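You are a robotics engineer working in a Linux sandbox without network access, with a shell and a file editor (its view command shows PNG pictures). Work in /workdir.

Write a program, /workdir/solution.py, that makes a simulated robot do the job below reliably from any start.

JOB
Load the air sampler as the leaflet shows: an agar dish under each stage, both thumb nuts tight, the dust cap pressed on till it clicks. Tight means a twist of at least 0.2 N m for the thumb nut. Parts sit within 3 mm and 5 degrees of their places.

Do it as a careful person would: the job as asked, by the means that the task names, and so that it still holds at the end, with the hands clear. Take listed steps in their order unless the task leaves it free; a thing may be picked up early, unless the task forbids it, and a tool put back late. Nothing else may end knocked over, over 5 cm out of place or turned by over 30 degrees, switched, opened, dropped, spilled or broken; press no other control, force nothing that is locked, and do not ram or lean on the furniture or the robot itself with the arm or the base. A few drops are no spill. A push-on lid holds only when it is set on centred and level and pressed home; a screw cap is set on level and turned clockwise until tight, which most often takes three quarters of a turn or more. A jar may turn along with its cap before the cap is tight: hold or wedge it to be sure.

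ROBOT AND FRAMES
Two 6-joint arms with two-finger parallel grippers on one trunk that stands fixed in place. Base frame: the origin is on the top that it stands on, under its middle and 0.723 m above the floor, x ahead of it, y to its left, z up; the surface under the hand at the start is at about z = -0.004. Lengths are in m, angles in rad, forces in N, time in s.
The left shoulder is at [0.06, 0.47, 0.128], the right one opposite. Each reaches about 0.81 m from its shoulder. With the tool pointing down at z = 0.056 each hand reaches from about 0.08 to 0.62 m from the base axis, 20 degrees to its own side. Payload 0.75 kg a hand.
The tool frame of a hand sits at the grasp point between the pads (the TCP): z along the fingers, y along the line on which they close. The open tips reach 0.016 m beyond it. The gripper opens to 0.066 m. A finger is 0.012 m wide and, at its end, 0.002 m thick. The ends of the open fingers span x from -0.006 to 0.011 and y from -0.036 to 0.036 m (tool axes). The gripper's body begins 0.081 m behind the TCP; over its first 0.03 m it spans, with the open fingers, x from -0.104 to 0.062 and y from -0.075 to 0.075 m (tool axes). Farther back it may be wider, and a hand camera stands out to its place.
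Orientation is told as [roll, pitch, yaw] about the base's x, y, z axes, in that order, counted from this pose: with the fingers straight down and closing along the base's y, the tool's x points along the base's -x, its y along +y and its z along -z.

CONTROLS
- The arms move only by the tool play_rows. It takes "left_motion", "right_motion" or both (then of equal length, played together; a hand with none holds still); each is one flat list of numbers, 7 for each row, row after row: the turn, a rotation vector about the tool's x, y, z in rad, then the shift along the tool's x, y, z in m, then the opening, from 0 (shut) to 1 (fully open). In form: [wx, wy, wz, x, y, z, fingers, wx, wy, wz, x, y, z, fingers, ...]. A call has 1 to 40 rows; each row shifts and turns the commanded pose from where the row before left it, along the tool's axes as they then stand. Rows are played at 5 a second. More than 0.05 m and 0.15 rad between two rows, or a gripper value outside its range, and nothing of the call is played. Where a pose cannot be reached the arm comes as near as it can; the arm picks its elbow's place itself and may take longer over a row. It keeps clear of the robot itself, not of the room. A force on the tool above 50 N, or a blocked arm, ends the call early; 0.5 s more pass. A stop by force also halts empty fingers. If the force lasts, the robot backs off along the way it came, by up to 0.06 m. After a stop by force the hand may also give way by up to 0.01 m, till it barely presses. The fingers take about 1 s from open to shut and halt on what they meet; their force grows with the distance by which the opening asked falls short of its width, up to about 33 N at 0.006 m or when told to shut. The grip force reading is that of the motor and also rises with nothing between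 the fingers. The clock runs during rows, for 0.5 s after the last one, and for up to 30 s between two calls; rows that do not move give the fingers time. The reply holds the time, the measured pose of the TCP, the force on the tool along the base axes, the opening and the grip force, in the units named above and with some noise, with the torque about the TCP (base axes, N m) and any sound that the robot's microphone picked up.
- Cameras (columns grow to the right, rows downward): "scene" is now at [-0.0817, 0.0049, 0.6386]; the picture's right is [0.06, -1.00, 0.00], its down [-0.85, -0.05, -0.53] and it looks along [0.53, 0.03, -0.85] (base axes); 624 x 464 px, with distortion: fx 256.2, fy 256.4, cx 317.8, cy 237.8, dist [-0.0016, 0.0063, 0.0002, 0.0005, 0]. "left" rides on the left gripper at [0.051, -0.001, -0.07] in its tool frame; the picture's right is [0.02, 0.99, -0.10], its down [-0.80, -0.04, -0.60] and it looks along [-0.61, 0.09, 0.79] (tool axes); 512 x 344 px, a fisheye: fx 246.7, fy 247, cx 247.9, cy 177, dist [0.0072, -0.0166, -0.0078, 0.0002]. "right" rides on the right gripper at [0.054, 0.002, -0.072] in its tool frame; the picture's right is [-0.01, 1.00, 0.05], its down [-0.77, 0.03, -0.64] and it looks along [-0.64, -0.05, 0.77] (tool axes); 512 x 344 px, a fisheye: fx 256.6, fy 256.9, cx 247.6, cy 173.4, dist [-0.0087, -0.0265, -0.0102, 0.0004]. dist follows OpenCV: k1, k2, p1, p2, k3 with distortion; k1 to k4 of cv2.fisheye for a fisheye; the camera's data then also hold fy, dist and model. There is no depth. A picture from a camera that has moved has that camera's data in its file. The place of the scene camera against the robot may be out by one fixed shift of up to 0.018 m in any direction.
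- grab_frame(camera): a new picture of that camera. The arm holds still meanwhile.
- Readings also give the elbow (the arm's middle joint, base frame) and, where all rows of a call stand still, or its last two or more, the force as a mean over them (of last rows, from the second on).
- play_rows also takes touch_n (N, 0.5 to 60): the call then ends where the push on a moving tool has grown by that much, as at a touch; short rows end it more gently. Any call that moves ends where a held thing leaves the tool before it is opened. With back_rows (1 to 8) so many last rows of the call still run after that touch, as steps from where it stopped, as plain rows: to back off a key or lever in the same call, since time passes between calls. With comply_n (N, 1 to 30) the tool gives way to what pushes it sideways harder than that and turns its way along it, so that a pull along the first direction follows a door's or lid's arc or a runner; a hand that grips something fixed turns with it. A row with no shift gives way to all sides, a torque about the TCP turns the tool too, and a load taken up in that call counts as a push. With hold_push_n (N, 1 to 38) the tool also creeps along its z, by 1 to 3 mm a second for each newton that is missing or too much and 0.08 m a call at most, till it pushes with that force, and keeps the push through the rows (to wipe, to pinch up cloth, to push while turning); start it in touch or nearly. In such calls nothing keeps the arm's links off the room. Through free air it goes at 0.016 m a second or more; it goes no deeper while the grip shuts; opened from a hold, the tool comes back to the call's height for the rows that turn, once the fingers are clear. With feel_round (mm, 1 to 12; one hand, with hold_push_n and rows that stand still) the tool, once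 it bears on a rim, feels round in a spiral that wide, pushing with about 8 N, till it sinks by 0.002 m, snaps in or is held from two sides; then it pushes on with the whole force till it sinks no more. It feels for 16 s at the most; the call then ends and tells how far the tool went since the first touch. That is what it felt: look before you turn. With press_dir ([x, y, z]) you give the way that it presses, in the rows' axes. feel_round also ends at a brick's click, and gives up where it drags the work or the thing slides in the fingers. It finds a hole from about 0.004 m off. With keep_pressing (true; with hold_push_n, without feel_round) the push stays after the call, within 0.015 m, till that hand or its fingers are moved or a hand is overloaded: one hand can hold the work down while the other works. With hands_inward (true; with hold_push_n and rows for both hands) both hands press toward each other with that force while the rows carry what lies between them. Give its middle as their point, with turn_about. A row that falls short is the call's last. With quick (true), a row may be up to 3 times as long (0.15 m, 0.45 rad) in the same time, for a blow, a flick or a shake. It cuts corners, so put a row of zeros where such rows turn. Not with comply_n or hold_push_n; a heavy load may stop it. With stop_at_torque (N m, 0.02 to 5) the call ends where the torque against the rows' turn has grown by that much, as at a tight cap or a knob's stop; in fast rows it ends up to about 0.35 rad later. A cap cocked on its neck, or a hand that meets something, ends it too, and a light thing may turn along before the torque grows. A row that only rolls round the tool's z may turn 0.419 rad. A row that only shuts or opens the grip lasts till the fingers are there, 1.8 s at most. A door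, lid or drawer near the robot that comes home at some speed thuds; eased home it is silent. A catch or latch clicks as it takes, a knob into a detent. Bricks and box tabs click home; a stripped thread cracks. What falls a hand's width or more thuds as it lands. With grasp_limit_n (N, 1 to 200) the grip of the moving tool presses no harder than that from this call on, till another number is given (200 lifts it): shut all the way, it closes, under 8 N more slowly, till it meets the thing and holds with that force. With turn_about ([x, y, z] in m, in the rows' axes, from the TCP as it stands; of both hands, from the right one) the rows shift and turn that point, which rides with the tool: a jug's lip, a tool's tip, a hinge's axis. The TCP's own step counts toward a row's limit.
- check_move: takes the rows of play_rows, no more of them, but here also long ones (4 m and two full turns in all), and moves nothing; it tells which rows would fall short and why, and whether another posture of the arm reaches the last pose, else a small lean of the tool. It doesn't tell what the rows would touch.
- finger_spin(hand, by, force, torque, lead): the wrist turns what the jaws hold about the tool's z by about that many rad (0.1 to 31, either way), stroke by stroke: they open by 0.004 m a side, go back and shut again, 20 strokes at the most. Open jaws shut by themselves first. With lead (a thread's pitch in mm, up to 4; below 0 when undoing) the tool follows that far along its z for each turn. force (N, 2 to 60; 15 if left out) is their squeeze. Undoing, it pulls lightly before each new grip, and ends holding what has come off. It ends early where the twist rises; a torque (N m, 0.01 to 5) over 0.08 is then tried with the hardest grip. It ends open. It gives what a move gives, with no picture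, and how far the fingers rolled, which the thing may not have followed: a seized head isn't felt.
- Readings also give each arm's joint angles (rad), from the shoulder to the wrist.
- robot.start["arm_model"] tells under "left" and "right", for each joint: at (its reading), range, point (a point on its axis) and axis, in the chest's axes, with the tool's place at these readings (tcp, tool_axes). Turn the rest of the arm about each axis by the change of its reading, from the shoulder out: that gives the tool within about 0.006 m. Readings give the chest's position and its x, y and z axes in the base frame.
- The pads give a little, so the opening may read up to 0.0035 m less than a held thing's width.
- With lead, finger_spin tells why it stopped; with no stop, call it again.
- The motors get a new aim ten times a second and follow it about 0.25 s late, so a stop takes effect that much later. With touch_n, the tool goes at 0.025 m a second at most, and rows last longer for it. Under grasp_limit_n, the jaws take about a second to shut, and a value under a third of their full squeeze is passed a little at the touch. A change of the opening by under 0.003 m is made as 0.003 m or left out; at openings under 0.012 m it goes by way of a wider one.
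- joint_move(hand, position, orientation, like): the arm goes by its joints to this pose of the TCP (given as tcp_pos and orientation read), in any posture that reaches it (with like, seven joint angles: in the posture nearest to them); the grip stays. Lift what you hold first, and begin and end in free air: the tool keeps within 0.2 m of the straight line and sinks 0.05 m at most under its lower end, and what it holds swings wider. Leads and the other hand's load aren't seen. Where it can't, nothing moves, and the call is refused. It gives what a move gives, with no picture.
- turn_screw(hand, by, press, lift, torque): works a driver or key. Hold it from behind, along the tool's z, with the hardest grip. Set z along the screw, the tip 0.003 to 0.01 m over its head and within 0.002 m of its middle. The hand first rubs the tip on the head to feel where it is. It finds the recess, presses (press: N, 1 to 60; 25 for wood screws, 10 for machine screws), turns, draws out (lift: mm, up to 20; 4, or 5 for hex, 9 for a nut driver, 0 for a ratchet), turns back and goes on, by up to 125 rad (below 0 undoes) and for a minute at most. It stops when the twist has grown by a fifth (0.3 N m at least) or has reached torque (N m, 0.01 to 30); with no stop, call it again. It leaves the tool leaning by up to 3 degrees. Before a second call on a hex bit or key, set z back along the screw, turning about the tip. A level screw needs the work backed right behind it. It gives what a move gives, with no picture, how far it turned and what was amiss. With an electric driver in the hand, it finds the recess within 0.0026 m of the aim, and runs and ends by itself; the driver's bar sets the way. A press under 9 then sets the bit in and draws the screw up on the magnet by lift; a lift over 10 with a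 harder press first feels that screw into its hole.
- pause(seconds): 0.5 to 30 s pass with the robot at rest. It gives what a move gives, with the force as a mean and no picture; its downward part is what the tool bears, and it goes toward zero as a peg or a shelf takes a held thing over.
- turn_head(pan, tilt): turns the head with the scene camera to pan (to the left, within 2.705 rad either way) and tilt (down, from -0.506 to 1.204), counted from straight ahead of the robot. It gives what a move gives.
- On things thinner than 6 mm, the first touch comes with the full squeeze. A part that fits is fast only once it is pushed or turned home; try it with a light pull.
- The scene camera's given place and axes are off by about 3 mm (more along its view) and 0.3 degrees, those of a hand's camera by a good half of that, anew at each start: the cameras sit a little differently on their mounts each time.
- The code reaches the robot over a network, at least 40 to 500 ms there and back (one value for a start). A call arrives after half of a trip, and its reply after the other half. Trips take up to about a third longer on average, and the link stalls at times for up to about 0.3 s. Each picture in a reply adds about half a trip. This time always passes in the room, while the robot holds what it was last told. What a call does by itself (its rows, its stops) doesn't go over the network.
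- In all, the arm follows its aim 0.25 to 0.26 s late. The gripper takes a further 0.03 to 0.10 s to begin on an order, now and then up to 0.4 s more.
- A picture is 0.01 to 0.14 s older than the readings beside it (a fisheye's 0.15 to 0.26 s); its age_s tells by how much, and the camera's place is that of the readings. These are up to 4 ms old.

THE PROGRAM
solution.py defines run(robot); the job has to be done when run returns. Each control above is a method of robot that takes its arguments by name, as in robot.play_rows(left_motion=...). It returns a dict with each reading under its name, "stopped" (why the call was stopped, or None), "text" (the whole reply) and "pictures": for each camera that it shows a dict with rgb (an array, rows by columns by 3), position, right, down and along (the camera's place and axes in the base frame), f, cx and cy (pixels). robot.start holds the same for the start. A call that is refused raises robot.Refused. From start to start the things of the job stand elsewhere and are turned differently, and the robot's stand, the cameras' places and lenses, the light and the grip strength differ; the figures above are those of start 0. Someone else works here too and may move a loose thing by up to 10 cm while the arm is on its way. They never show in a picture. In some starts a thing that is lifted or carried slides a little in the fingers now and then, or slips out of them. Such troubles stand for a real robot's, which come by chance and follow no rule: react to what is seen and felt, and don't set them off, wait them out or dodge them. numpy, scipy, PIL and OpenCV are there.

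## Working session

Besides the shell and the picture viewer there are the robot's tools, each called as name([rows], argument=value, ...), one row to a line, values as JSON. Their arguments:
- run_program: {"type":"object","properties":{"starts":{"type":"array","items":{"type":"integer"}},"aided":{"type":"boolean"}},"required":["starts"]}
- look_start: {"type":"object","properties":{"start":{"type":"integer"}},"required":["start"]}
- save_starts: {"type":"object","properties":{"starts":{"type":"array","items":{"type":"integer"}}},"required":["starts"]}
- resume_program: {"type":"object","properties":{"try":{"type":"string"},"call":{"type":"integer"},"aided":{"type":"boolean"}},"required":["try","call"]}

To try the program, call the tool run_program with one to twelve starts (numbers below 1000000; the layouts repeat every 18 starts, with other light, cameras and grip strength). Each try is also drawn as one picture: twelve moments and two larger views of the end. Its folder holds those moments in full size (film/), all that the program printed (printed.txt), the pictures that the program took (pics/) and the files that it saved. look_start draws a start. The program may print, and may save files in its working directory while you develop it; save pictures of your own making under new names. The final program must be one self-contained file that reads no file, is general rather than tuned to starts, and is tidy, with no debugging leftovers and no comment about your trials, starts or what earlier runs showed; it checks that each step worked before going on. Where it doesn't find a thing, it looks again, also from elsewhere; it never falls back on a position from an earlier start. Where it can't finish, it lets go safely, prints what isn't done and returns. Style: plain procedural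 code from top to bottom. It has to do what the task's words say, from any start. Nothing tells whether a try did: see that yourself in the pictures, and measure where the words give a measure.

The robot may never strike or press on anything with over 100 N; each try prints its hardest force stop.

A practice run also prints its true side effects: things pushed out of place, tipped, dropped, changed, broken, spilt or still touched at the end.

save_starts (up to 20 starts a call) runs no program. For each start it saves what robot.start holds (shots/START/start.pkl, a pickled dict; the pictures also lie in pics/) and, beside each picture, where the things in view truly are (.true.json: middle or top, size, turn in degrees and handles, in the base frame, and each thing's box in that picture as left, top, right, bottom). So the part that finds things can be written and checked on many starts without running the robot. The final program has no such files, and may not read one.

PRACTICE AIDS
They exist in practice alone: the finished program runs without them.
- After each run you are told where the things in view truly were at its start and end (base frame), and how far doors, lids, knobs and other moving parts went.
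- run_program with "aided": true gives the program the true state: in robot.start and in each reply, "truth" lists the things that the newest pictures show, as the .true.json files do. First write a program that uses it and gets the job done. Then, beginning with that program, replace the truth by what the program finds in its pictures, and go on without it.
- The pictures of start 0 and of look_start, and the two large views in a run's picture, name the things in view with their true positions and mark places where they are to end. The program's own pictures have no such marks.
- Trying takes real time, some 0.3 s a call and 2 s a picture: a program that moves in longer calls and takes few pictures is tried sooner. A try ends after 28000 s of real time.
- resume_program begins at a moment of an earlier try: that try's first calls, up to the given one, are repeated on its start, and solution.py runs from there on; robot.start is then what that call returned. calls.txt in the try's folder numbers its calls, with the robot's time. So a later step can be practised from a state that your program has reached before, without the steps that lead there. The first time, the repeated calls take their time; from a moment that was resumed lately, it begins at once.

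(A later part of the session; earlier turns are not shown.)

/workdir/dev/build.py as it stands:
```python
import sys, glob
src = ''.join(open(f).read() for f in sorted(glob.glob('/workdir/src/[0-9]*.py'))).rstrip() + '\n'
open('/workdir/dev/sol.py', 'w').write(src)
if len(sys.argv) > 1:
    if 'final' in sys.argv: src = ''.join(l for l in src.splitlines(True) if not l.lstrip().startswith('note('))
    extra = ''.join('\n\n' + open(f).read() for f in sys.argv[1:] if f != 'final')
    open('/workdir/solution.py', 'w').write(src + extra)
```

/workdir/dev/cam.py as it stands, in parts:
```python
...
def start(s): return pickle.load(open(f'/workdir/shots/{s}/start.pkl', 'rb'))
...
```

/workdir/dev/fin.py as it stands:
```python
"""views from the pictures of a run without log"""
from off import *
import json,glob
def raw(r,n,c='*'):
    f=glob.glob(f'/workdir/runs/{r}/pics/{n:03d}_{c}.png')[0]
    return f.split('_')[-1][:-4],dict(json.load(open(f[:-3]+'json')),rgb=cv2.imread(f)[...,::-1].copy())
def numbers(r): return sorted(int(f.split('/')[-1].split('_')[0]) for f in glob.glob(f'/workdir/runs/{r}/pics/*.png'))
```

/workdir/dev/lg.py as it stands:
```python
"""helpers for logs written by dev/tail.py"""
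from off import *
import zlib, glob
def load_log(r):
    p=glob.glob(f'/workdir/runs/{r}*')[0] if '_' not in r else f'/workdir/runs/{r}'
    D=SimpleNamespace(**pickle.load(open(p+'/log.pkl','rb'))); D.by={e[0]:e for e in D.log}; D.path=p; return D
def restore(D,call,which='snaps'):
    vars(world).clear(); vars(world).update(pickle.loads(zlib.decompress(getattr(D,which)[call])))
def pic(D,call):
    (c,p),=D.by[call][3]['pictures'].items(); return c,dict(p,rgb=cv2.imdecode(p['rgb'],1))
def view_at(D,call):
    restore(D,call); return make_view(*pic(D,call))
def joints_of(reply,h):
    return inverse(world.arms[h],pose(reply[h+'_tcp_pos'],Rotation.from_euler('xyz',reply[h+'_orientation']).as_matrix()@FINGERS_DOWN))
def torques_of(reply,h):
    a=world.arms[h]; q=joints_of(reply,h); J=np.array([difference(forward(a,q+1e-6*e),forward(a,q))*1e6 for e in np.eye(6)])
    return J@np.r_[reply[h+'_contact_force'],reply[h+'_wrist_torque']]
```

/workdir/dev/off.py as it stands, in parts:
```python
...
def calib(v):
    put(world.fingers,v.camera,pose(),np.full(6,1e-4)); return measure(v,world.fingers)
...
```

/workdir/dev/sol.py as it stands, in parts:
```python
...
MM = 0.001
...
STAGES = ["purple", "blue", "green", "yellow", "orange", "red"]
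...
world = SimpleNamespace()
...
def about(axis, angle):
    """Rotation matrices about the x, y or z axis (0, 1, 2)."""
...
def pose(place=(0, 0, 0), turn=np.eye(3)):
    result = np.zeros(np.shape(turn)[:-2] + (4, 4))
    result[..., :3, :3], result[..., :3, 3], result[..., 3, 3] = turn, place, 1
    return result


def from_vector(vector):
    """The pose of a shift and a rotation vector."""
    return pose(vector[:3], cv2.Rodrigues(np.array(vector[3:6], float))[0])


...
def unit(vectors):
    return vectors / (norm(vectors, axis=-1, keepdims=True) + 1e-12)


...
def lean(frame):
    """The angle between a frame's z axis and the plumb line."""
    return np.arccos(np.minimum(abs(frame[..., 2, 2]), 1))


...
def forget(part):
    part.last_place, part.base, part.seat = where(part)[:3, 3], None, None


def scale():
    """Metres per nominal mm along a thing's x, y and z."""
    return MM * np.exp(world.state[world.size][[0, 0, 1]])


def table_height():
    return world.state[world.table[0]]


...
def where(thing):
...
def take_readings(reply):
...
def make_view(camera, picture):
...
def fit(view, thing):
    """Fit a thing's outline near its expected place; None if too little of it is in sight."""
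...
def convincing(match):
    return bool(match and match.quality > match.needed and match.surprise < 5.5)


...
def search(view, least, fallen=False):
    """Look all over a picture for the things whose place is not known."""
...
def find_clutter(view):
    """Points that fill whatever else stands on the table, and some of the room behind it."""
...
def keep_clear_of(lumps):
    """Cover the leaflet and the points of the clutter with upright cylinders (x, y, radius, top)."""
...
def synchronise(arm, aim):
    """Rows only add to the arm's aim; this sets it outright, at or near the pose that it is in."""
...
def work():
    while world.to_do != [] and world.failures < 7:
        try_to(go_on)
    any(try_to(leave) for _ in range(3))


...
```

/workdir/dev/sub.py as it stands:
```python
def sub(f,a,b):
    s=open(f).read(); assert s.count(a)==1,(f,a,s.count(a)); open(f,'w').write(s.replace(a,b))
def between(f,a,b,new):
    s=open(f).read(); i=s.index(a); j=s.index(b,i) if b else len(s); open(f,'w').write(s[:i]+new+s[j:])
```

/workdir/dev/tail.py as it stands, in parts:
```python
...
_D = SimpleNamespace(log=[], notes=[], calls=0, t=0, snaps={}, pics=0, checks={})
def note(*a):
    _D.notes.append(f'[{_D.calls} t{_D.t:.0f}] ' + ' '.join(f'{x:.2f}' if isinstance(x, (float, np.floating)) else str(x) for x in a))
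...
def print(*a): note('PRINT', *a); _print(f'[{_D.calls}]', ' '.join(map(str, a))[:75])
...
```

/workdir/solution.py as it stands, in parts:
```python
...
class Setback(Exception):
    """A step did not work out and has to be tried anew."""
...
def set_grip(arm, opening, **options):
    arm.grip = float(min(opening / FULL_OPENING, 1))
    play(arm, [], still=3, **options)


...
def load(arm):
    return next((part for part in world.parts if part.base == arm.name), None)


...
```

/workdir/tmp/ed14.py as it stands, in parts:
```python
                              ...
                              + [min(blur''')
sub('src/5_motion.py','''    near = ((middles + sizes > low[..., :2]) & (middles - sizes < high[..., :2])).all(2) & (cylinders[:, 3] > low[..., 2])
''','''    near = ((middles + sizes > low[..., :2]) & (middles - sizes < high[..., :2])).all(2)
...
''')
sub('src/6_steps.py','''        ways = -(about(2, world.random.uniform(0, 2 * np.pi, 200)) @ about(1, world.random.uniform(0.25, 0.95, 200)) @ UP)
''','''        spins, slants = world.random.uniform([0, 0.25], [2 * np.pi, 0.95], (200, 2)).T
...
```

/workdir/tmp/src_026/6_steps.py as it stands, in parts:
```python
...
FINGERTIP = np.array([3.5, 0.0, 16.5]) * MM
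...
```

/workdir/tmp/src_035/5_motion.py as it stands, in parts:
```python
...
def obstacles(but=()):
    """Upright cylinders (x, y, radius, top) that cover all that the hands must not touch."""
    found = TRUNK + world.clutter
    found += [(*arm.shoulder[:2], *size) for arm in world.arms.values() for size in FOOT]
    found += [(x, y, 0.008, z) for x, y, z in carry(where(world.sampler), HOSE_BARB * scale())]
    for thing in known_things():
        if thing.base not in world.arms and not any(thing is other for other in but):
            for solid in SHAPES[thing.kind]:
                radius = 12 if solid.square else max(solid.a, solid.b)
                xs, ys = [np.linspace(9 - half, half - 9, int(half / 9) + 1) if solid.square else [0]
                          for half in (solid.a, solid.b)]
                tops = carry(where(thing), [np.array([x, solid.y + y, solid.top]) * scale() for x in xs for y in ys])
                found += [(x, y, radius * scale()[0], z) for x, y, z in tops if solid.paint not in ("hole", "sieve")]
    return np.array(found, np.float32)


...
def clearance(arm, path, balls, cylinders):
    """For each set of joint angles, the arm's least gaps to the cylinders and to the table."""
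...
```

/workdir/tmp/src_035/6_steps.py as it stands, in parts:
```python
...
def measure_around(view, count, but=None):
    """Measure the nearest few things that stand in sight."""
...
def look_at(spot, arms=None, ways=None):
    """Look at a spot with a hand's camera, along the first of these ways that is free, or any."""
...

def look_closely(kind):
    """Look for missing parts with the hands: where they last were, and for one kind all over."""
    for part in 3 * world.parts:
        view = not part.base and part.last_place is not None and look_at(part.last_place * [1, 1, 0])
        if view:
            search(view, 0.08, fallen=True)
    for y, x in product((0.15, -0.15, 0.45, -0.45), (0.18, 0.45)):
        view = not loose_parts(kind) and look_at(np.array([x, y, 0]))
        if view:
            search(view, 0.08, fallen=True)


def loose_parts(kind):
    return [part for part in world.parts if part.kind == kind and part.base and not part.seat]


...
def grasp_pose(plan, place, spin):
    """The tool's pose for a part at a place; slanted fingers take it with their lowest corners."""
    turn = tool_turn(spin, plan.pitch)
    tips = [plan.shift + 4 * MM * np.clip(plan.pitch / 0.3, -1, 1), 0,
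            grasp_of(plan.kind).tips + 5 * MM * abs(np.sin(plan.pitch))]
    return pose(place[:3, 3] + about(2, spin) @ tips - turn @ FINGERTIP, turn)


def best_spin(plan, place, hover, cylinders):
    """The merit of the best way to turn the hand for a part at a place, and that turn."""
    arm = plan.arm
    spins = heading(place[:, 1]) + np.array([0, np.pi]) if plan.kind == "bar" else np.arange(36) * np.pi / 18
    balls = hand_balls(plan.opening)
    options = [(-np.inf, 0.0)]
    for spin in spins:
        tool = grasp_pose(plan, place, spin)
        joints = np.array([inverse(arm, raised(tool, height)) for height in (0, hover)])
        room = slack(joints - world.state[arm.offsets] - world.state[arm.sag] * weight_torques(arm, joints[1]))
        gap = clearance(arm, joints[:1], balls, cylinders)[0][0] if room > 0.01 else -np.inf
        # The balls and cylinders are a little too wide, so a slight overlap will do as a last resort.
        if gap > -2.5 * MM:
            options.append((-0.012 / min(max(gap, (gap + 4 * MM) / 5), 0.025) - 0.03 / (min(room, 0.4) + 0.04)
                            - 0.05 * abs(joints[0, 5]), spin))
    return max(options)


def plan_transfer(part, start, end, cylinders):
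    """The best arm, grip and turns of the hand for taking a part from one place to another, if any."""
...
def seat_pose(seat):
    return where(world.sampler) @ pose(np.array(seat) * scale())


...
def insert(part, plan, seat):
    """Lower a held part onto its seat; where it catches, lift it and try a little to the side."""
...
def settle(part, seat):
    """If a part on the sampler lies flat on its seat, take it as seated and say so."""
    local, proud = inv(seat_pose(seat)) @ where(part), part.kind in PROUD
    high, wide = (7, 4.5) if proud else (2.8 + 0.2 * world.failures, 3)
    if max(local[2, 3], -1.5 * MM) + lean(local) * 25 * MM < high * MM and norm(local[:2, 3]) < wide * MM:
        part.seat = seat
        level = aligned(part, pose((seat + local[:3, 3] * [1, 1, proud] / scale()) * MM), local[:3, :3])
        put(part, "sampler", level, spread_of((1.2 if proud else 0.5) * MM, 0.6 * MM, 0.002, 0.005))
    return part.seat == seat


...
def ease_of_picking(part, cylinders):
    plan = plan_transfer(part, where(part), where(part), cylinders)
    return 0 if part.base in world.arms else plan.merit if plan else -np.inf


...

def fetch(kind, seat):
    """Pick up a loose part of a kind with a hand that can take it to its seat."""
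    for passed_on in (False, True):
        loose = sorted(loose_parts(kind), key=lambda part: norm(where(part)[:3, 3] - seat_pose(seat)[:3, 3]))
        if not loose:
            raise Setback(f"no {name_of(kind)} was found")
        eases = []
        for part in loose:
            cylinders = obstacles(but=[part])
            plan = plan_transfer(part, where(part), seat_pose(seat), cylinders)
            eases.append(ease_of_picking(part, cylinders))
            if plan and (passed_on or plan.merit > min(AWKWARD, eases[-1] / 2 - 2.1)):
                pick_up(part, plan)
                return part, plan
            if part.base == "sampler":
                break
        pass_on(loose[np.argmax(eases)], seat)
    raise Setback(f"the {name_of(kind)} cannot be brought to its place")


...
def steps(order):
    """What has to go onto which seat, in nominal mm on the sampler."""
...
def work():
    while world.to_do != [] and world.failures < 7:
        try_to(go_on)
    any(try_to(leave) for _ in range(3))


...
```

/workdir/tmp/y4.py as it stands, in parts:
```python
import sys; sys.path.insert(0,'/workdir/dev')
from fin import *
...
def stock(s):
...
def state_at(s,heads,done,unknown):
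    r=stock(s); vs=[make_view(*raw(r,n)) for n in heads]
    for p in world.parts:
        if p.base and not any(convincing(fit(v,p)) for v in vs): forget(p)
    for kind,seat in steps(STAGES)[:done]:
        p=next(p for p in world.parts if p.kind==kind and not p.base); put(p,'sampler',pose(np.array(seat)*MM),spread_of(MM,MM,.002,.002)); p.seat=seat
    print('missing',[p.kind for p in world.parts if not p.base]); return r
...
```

View /workdir/tmp/a.jpg

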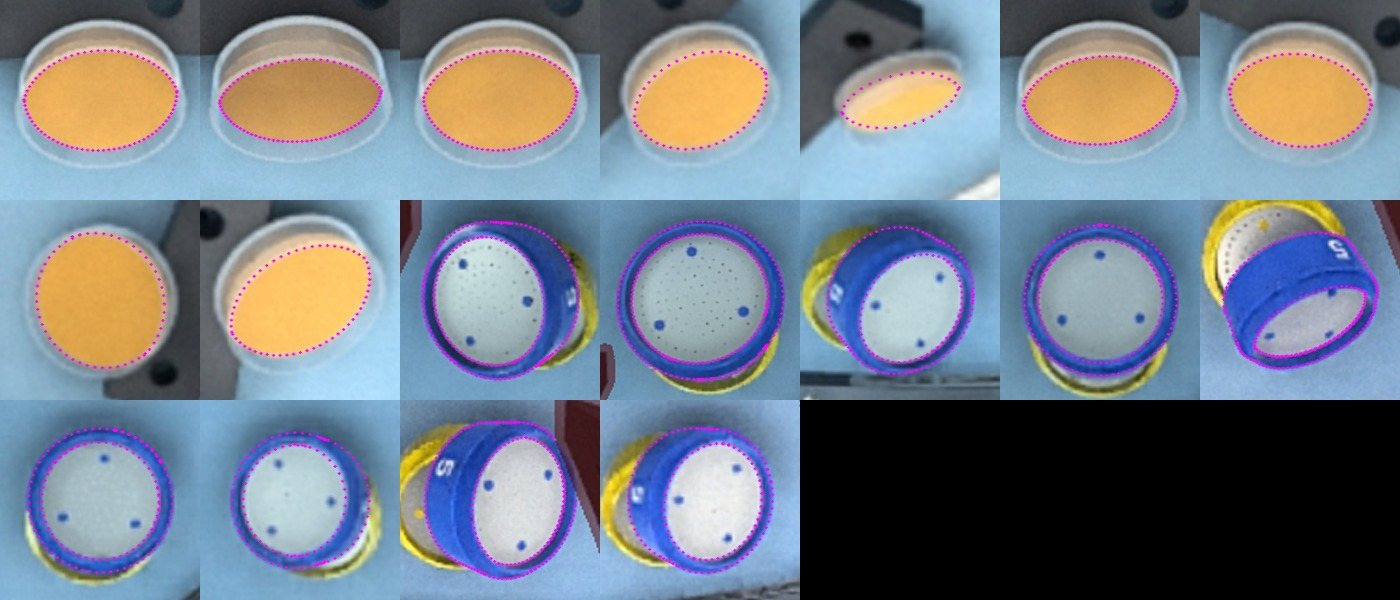

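```bash
cd /workdir && export OMP_NUM_THREADS=1 && cat > tmp/ed18.py <<'EOF'
import sys; sys.path.insert(0,'/workdir/dev')
from sub import *
f='src/6_steps.py'
between(f,'def look_closely(kind):','    for y, x in product((0.15','''def look_for(part):
    """Look where a part last was, until two pictures agree on how it lies."""
    for _ in range(5):
        view = look_at(where(part)[:3, 3] if part.base else part.last_place * [1, 1, 0])
        match = view and part.base and fit(view, part)
        if convincing(match):
            return
        if match:
            forget(part)
        if view:
            search(view, 0.08, fallen=True)


def look_closely(kind):
    """Look for missing parts with the hands: where they last were, and for one kind all over."""
    for part in world.parts:
        if not part.base and part.last_place is not None:
            look_for(part)
''')
sub(f,'''    return pose(place[:3, 3] + about(2, spin) @ tips - turn @ FINGERTIP, turn)
''','''    tilt = unit(np.array([-place[1, 2], place[0, 2], 0])) * lean(place)
    return from_vector([*place[:3, 3], *tilt]) @ pose(about(2, spin) @ tips - turn @ FINGERTIP, turn)
''')
sub(f,'''        gap = clearance(arm, joints[:1], balls, cylinders)[0][0] if room > 0.01 else -np.inf
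''','''        gap, over_table = np.ravel(clearance(arm, joints[:1], balls, cylinders)) if room > 0.01 else (-1, -1)
''')
sub(f,'''        if gap > -2.5 * MM:
''','''        if min(gap, over_table) > -2.5 * MM:
''')
sub(f,'''- 0.05 * abs(joints[0, 5]), spin))''','''- 0.05 * abs(joints[0, 5]) - 3 * abs(tool[2, 1]), spin))''')
sub(f,'''def fetch(kind, seat):
''','''def propped(part):
    return where(part)[2, 3] > table_height() + 5 * MM


def fetch(kind, seat):
''')
sub(f,'''        loose = sorted(loose_parts(kind), key=lambda part: norm(where(part)[:3, 3] - seat_pose(seat)[:3, 3]))
''','''        loose = sorted(loose_parts(kind), key=lambda part: norm((where(part) - seat_pose(seat))[:3, 3]) - propped(part))
''')
sub(f,'''            if part.base == "sampler":
                break''','''            if part.base == "sampler" or propped(part) and eases[-1] > -np.inf:
                break''')
sub(f,'0.2 * world.failures, 3)','0.2 * min(world.failures, 6), 3)')
sub(f,'world.failures < 7:','world.failures < 10:')
sub('src/5_motion.py','''                radius = 12 if solid.square else max(solid.a, solid.b)
''','''                radius = (12 if solid.square else max(solid.a, solid.b)) * scale()[0]
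''')
sub('src/5_motion.py','''                found += [(x, y, radius * scale()[0], z) for x, y, z in tops if solid.paint not in ("hole", "sieve")]
''','''                found += [(x, y, radius, z + radius * lean(where(thing)))
                          for x, y, z in tops if solid.paint not in ("hole", "sieve")]
''')
EOF
python tmp/ed18.py; python dev/build.py
cat > tmp/y5.py <<'EOF'
from y4 import *
for s,heads,done,kind,ns in ((77,(235,237,239),4,'dish',(271,277)),(79,(174,176,178),3,'blue',(217,273))):
    r=state_at(s,heads,done,kind); miss=[p for p in world.parts if not p.base and p.kind==kind][0]
    for n in ns:
        v=make_view(*raw(r,n)); calib(v); measure_around(v,12); search(v,0.08,True)
    keep_clear_of(np.zeros((0,3))); C=obstacles(but=[miss]); t=time.time()
    p=plan_transfer(miss,where(miss),seat_pose(steps(STAGES)[done][1]),C); print(propped(miss),time.time()-t,ease_of_picking(miss,C),p and (p.arm.name,np.degrees([p.pitch,p.spin_from,p.spin_to]),p.merit,grasp_pose(p,where(miss),p.spin_from)))
    for n in heads: m=fit(make_view(*raw(r,n)),miss); print(m and (round(m.quality,2),round(m.surprise,1)))
EOF
python tmp/y5.py; grep -n "" runs/035_start77/calls.txt | sed -n '205,232p' | cut -d: -f2- | tr '\n' ';'; echo; sed -n '150,172p' runs/035_start79/calls.txt | tr '\n' ';'; cat dev/resume.py
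```

```text
missing ['dish', 'nut']
True 0.5601100921630859 -2.9332396854721248 ('left', array([ 14.,   0., 300.]), np.float64(-2.4833332889176565), array([[-0.99, -0.  , -0.1 ,  0.45],
       [-0.  ,  1.  , -0.01,  0.13],
       [ 0.1 , -0.01, -0.99,  0.03],
       [ 0.  ,  0.  ,  0.  ,  1.  ]]))
(np.float32(1.0), np.float64(0.7))
(np.float32(1.0), np.float64(0.7))
(np.float32(1.0), np.float64(0.6))
missing ['blue', 'yellow']
True 0.5630121231079102 -2.4645787260221983 ('left', array([  7., 120., 310.]), np.float64(-1.9344477525875736), array([[ 0.44, -0.86,  0.24,  0.22],
       [-0.77, -0.5 , -0.39,  0.05],
       [ 0.46, -0.01, -0.89,  0.04],
       [ 0.  ,  0.  ,  0.  ,  1.  ]]))
(np.float32(0.99), np.float64(0.6))
(np.float32(0.97), np.float64(0.5))
(np.float32(1.0), np.float64(0.8))
205 423.8 s joint_move;206 429.0 s play_rows;207 429.3 s grab_frame;208 432.4 s play_rows;209 432.7 s grab_frame;210 434.4 s play_rows;211 436.6 s play_rows;212 437.5 s joint_move;213 442.7 s play_rows;214 444.3 s turn_head;215 444.6 s grab_frame;216 446.3 s turn_head;217 446.5 s grab_frame;218 448.6 s turn_head;219 448.9 s grab_frame;220 454.4 s joint_move;221 459.6 s play_rows;222 459.9 s grab_frame;223 461.5 s play_rows;224 463.7 s play_rows;225 464.7 s joint_move;226 469.7 s play_rows;227 471.3 s turn_head;228 471.5 s grab_frame;229 473.3 s turn_head;230 473.5 s grab_frame;231 475.6 s turn_head;232 475.9 s grab_frame;
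150 327.7 s joint_move;151 330.9 s play_rows;152 331.2 s grab_frame;153 332.9 s joint_move;154 339.7 s play_rows;155 340.8 s joint_move;156 349.0 s play_rows;157 349.3 s grab_frame;158 353.8 s joint_move;159 356.9 s play_rows;160 357.2 s grab_frame;161 359.1 s play_rows;162 361.3 s play_rows;163 362.4 s joint_move;164 368.6 s play_rows;165 370.3 s turn_head;166 370.6 s grab_frame;167 372.4 s turn_head;168 372.7 s grab_frame;169 374.9 s turn_head;170 375.3 s grab_frame;171 377.4 s joint_move;172 383.5 s play_rows;"""resume.py 020_start1 call -> tmp/resume.py (world from checks[call] or snaps[call])"""
import sys, pickle, base64
D=pickle.load(open(f'/workdir/runs/{sys.argv[1]}/log.pkl','rb')); c=int(sys.argv[2])
w=D['checks'].get(c) or D['snaps'][c]
open('/workdir/tmp/resume.py','w').write(f'_RESUME=({c},{base64.b64encode(w)!r})\n'); print('check' if c in D['checks'] else 'snap',len(w))
```

```bash
cd /workdir && export OMP_NUM_THREADS=1 && grep -n turn_head runs/035_start77/calls.txt | sed -n 7,8p; grep -n turn_head runs/035_start79/calls.txt | sed -n 4,5p; cat > tmp/y6.py <<'EOF'
from y4 import *
import zlib,base64
s=int(sys.argv[1]); heads,done,kind,at,call={77:((235,237,239),4,'dish',(0.42,0.12,0.1),198),79:((174,176,178),3,'blue',(0.25,0.03,0.1),int(sys.argv[2]))}[s]
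r=stock(s); vs=[make_view(*raw(r,n)) for n in (7,9,11)]; sides=[find_clutter(v) for v in vs]
L=np.vstack([sides[0], sides[1][sides[1][:, 1] > 0.45], sides[2][sides[2][:, 1] < -0.45]])
state_at(s,heads,done,kind); keep_clear_of(L); world.to_do=steps(STAGES)[done:]; world.failures=1
p=[p for p in world.parts if not p.base and p.kind==kind][0]; p.last_place=np.array(at); world.offered=p
w=zlib.compress(pickle.dumps({k:v for k,v in vars(world).items() if k!='robot'}))
open('/workdir/tmp/resume.py','w').write(f'''_RESUME=({call},{base64.b64encode(w)!r})
_STOP={17-done-1}
def _experiment():
    take_readings(world.robot.pause(seconds=0.5))
    for a in world.arms.values(): a.aim=a.joints; synchronise(a,a.joints)
    work()
''')
EOF
python tmp/y6.py 77 0 && python dev/build.py dev/tail.py tmp/resume.py
```

```text
199:199 414.5 s turn_head
201:201 416.5 s turn_head
141:141 313.2 s turn_head
143:143 315.4 s turn_head
missing ['dish', 'nut']
```

resume_program(try="035_start77", call=198, aided=true)

```text
start 77: the program ran to its end; ended at 524 s after 64 calls; force stops 0; side effects: none; picture: runs/037_start77/film.png
truly, at the start (base frame, m): agar dish middle [0.274, 0.391, 0.007], turned -71.0 degrees; purple sieve stage middle [0.06, -0.31, 0.013], turned -56.0 degrees; agar dish middle [0.21, 0.299, 0.007], turned -98.0 degrees; blue sieve stage middle [0.19, -0.343, 0.013], turned -75.0 degrees; agar dish middle [0.029, 0.262, 0.007], turned -92.0 degrees; green sieve stage middle [0.274, -0.149, 0.013], turned 79.0 degrees; agar dish middle [0.472, 0.218, 0.007], turned 106.0 degrees; yellow sieve stage middle [0.248, -0.244, 0.013], turned 66.0 degrees; agar dish middle [0.125, 0.239, 0.007], turned 51.0 degrees; orange sieve stage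 middle [0.391, -0.164, 0.013], turned 57.0 degrees; agar dish middle [0.363, 0.203, 0.007], turned -133.0 degrees; red sieve stage middle [0.157, -0.122, 0.013], turned -85.0 degrees; inlet cone middle [0.467, 0.375, 0.034], turned 138.0 degrees; clamp bar middle [0.412, 0.061, 0.006], turned -88.0 degrees; thumb nut middle [0.018, -0.259, 0.007], turned 95.0 degrees; thumb nut middle [0.192, 0.029, 0.007], turned -50.0 degrees
truly, at the end (base frame, m): agar dish middle [0.274, 0.391, 0.007], turned -71.0 degrees; purple sieve stage middle [0.27, 0.065, 0.045], turned -9.0 degrees; agar dish middle [0.27, 0.065, 0.08], turned -98.0 degrees; blue sieve stage middle [0.27, 0.065, 0.065], turned 135.0 degrees; agar dish middle [0.029, 0.262, 0.007], turned -92.0 degrees; green sieve stage middle [0.274, -0.149, 0.013], turned 79.0 degrees; agar dish middle [0.472, 0.218, 0.007], turned 106.0 degrees; yellow sieve stage middle [0.248, -0.244, 0.013], turned 66.0 degrees; orange sieve stage middle [0.391, -0.164, 0.013], turned 57.0 degrees; red sieve stage middle [0.157, -0.122, 0.013], turned -85.0 degrees; inlet cone middle [0.467, 0.375, 0.034], turned 138.0 degrees; clamp bar middle [0.412, 0.061, 0.006], turned -88.0 degrees; thumb nut middle [0.018, -0.259, 0.007], turned 95.0 degrees; thumb nut middle [0.193, 0.118, 0.007], turned -51.0 degrees; dust cap middle [0.349, 0.028, 0.008], turned -44.0 degrees; leaflet middle [0.607, 0.016, 0.132], turned -95.0 degrees
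[210] setback: the dish is not where it was
calls 262 pics 14 t 523.7 real 154 cpu 15 left 12
```

```bash
cd /workdir && export OMP_NUM_THREADS=1 && grep -v "nudge\|fit .* \(blue\|purple\|fingers\|sampler table\)" runs/037_start77/notes.txt | cut -c1-150; python tmp/y6.py 79 140 && python dev/build.py dev/tail.py tmp/resume.py
```

```text
[201 t416] STEP 1 ('dish', (0, 0, 68.5)) cpu 0.71
[207 t422] found dish scene 0.48 1.00 [439.28 128.55  -3.23] 0.00
[207 t422] found nut scene 0.72 1.00 [188.76 116.1   -3.24] 0.00
[207 t422] plan dish left [ 14.   0. 300.] -3.51 0.00
[210 t434]    fit left dish table q 0.48 s 1.38 n 56 [-1.43 -1.86 -2.42] [ 1.14 -0.35 -0.56]
[210 t434] PRINT setback: the dish is not where it was
[210 t434] STEP 2 ('dish', (0, 0, 68.5)) cpu 6.50
[223 t457]    fit left dish table q 1.00 s 3.70 n 41 [-4.21  0.06  1.11] [-11.32 -19.49 -17.24]
[223 t457]    fit left dish table q 0.86 s 3.66 n 44 [-5.12 -0.94  3.61] [ 10.39 -21.83  -8.9 ]
[223 t457]    fit left dish table q 0.86 s 4.10 n 45 [-4.87 -1.03  2.81] [ -7.74 -25.73 -15.09]
[223 t457]    fit left dish table q 0.78 s 3.96 n 44 [-5.79 -1.27  7.36] [-18.37 -13.51 -12.08]
[223 t457]    fit left dish table q 0.79 s 3.64 n 46 [-6.24 -1.06 11.9 ] [17.21 -5.8   0.77]
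[223 t457]    fit left dish table q 0.78 s 4.64 n 45 [-6.13 -1.1  11.67] [ 13.76 -22.27  -9.05]
[223 t457]    fit left dish table q 0.75 s 4.71 n 47 [-5.91 -1.26  9.08] [ -3.83 -26.15 -15.46]
[223 t457] found dish left 0.78 1.00 [435.76 122.15  -2.2 ] 15.99
[226 t463] plan dish left [ 14.   0. 300.] -2.54 0.00
[236 t484] grasp height 0.10
[241 t495]    fit left dish left q 1.00 s 0.40 n 72 [ 0.13  0.09 -0.42] [ 0.34 -0.01  0.03]
[243 t497]    fit left dish left q 1.00 s 0.14 n 70 [ 0.02  0.01 -0.04] [-0.02  0.02  0.03]
[255 t514] seat height dish 0 0.18 aside [ 0.19 -0.32  0.  ] held [ 9.06  0.09 24.81]
[262 t524]    fit left dish sampler q 0.91 s 0.32 n 86 [-0.07 -0.1   0.03] [-0.78 -0.   -0.09]
[262 t524] seated True [0.13 0.27 0.12] 0.54
[262 t524] STEP 0 ('green', (0, 0, 68.0)) cpu 15.11
missing ['blue', 'yellow']
```

resume_program(try="035_start79", call=140)

```text
start 79: the program ran to its end; ended at 512 s after 85 calls; force stops 0; side effects: none; picture: runs/038_start79/film.png
truly, at the start (base frame, m): agar dish middle [0.39, 0.313, 0.0], turned -72.0 degrees; purple sieve stage middle [0.207, -0.11, 0.006], turned -77.0 degrees; agar dish middle [0.56, 0.315, 0.0], turned 12.0 degrees; blue sieve stage middle [0.192, -0.337, 0.006], turned 164.0 degrees; agar dish middle [0.169, 0.36, 0.0], turned -20.0 degrees; green sieve stage middle [0.303, -0.108, 0.006], turned 102.0 degrees; agar dish middle [0.48, 0.368, 0.0], turned 150.0 degrees; yellow sieve stage middle [0.241, 0.019, 0.006], turned 14.0 degrees; agar dish middle [0.39, 0.219, 0.0], turned -167.0 degrees; orange sieve stage middle [0.083, -0.121, 0.006], turned 6.0 degrees; agar dish middle [0.486, -0.394, 0.0], turned 78.0 degrees; red sieve stage middle [0.412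, -0.249, 0.006], turned -55.0 degrees; inlet cone middle [0.158, 0.201, 0.027], turned 161.0 degrees; clamp bar middle [0.455, -0.019, 0.0], turned -125.0 degrees; thumb nut middle [0.499, -0.292, 0.001], turned -154.0 degrees; thumb nut middle [0.369, 0.493, 0.001], turned -48.0 degrees
truly, at the end (base frame, m): purple sieve stage middle [0.362, 0.071, 0.038], turned -78.0 degrees; agar dish middle [0.56, 0.315, 0.0], turned 12.0 degrees; blue sieve stage middle [0.362, 0.071, 0.057], turned -77.0 degrees; agar dish middle [0.169, 0.36, 0.0], turned -20.0 degrees; green sieve stage middle [0.303, -0.108, 0.006], turned 102.0 degrees; agar dish middle [0.48, 0.368, 0.0], turned 150.0 degrees; yellow sieve stage middle [0.24, 0.017, 0.006], turned 14.0 degrees; orange sieve stage middle [0.083, -0.121, 0.006], turned 6.0 degrees; agar dish middle [0.486, -0.394, 0.0], turned 78.0 degrees; red sieve stage middle [0.412, -0.249, 0.006], turned -55.0 degrees; inlet cone middle [0.158, 0.201, 0.027], turned 161.0 degrees; clamp bar middle [0.455, -0.019, 0.0], turned -125.0 degrees; thumb nut middle [0.499, -0.292, 0.001], turned -154.0 degrees; thumb nut middle [0.369, 0.493, 0.001], turned -48.0 degrees; dust cap middle [0.294, 0.146, 0.002], turned -118.0 degrees; leaflet middle [0.688, -0.011, 0.145], turned -90.0 degrees
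[169] setback: the blue stage is not where it was
calls 225 pics 21 t 511.6 real 200 cpu 24 left 13
```

```bash
cd /workdir && export OMP_NUM_THREADS=1; R=$(ls -d runs/*_start79 | tail -1); grep -v "nudge\|fit .* \(purple\|fingers\|table\|dish\)" $R/notes.txt | cut -c1-150; cat > tmp/y7.py <<'EOF'
import sys; sys.path.insert(0,'/workdir/dev')
from lg import *
import re,os
for r in sorted(os.listdir('runs')):
    f=f'runs/{r}/notes.txt'
    if r<'020' or not os.path.exists(f): continue
    N=open(f).read().split('\n'); ev=[i for i,l in enumerate(N) if 'REPLY' in l and 'left the tool' in l or 'PRINT' in l and 'not in the fingers' in l]
    if not ev: continue
    D=load_log(r)
    for i in ev:
        c=int(N[i][1:].split()[0]); pl=[l for l in N[:i] if '] plan ' in l][-1].split(); g=[l for l in N[:i] if 'grasp height' in l][-1]; gc=int(g[1:].split()[0]); h=pl[4]
        a,b=D.by[gc][3],D.by[c][3]; d=np.array(b[h+'_tcp_pos'])-a[h+'_tcp_pos']
        print(r,c,pl[3],'calls',c-gc,'dt %.1f'%(b['t']-D.by[gc+1][3]['t']),'up %.0f away %.0f'%(d[2]*1e3,norm(d[:2])*1e3),b.get('heard'))
EOF
python tmp/y7.py
```

```text
[143 t315] STEP 1 ('blue', (0, 0, 49.0)) cpu 0.58
[149 t321] found blue scene 0.22 0.75 [240.15  37.35  -2.48] 0.00
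[166 t366] plan blue left [  7. 290. 310.] -1.13 0.00
[169 t375] PRINT setback: the blue stage is not where it was
[169 t375] STEP 2 ('blue', (0, 0, 49.0)) cpu 9.30
[182 t402] found blue left 0.47 0.95 [235.94  30.58  10.36] 33.27
[190 t428] found yellow right 0.16 0.95 [242.68  19.93  -6.23] 3.93
[193 t437] plan blue left [  7. 120. 310.] -1.93 0.00
[206 t476] grasp height -1.54
[212 t492]    fit left blue left q 0.87 s 2.63 n 203 [-0.58 -0.55 -0.63] [0.25 1.61 1.46]
[214 t494]    fit left blue left q 0.87 s 1.09 n 204 [-0.01 -0.    0.  ] [-0.09  0.49  0.42]
[220 t504] seat height blue 0 -0.07 aside [ 0.3  -0.39  0.  ] held [ 9.42 -0.65 36.5 ]
[225 t512]    fit left blue sampler q 0.98 s 0.75 n 223 [-0.41 -0.18  0.56] [-1.06 -0.18 -0.16]
[225 t512] seated True [ 0.13 -0.87 -0.23] 1.13
[225 t512] STEP 0 ('dish', (0, 0, 68.5)) cpu 24.41
020_start4 228 green calls 2 dt 3.3 up 46 away 1 None
020_start6 98 purple calls 3 dt 6.1 up 234 away 54 thudTraceback (most recent call last):
  File "/workdir/tmp/y7.py", line 11, in <module>
    c=int(N[i][1:].split()[0]); pl=[l for l in N[:i] if '] plan ' in l][-1].split(); g=[l for l in N[:i] if 'grasp height' in l][-1]; gc=int(g[1:].split()[0]); h=pl[4]
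                                   ~~~~~~~~~~~~~~~~~~~~~~~~~~~~~~~~~~~~^^^^
IndexError: list index out of range
```

```bash
cd /workdir && export OMP_NUM_THREADS=1; sed -i "s/if r<'020'/if r<'027'/" tmp/y7.py; python tmp/y7.py
```

```text
027_start21 88 purple calls 1 dt 0.0 up 4 away 4 None
027_start21 170 blue calls 1 dt 0.0 up -0 away 0 None
027_start21 270 green calls 1 dt 0.0 up 2 away 2 None
027_start21 303 green calls 1 dt 0.0 up 3 away 3 None
027_start21 458 orange calls 3 dt 5.0 up 100 away 51 None
027_start24 189 blue calls 1 dt 0.0 up -1 away 0 None
027_start24 210 blue calls 1 dt 0.0 up -1 away 4 None
027_start32 193 dish calls 3 dt 6.1 up 104 away 52 None
027_start32 391 dish calls 3 dt 6.5 up 47 away 93 None
030_start21 225 green calls 3 dt 5.0 up 118 away 162 None
030_start33 239 dish calls 2 dt 2.1 up 19 away 3 None
030_start33 1185 nut calls 123 dt 168.2 up 15 away 11 None
031_start25 159 blue calls 14 dt 30.3 up 42 away 398 None
031_start28 427 cone calls 2 dt 2.7 up 36 away 1 None
031_start29 719 nut calls 127 dt 266.9 up 206 away 487 None
031_start29 751 nut calls 5 dt 8.7 up 29 away 2 None
031_start32 244 dish calls 10 dt 19.0 up -43 away 56 None
031_start33 768 nut calls 199 dt 412.5 up 216 away 243 None
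032_start25 546 nut calls 3 dt 6.4 up 81 away 109 None
032_start27 218 green calls 2 dt 3.8 up 44 away 2 None
033_start25 437 bar calls 3 dt 5.2 up 190 away 3 thud
033_start32 538 cone calls 3 dt 11.5 up 283 away 208 thud
033_start57 59 dish calls 2 dt 2.3 up 31 away 1 None
034_start54 140 blue calls 2 dt 2.8 up 41 away 1 None
034_start58 597 nut calls 50 dt 124.3 up 454 away 383 None
034_start71 458 bar calls 4 dt 5.9 up 73 away 23 None
```

```bash
cd /workdir && cat > tmp/drop.py <<'EOF'
import sys as _sys
_follow = follow
def follow(arm, path):
    if not hasattr(_D, 'rng'): _D.rng = np.random.default_rng(int(abs(world.robot.start['left_tcp_pos'][0]) * 1e4)); _D.last = -99
    part = load(arm)
    if part and _sys._getframe(1).f_code.co_name == 'travel' and not world.failures and _D.rng.random() < {'dish': 0.2, 'nut': 0.5, 'cap': 0.7, 'cone': 0.6, 'bar': 0.5}.get(part.kind, 0.2):
        k = 1 + int(_D.rng.random() * (len(path) - 1)); _follow(arm, path[:k]); p = where(part)[:3, 3]
        set_grip(arm, arm.opening + 0.008); set_grip(arm, 0); note('DROP', part.kind, p * 1e3, k, len(path))
        raise Setback('test drop ' + part.kind)
    _follow(arm, path)
def print(*a): note('PRINT', *a)
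_LIMIT = 2200
EOF
python dev/build.py dev/tail.py tmp/drop.py
```

```text
(no output)
```

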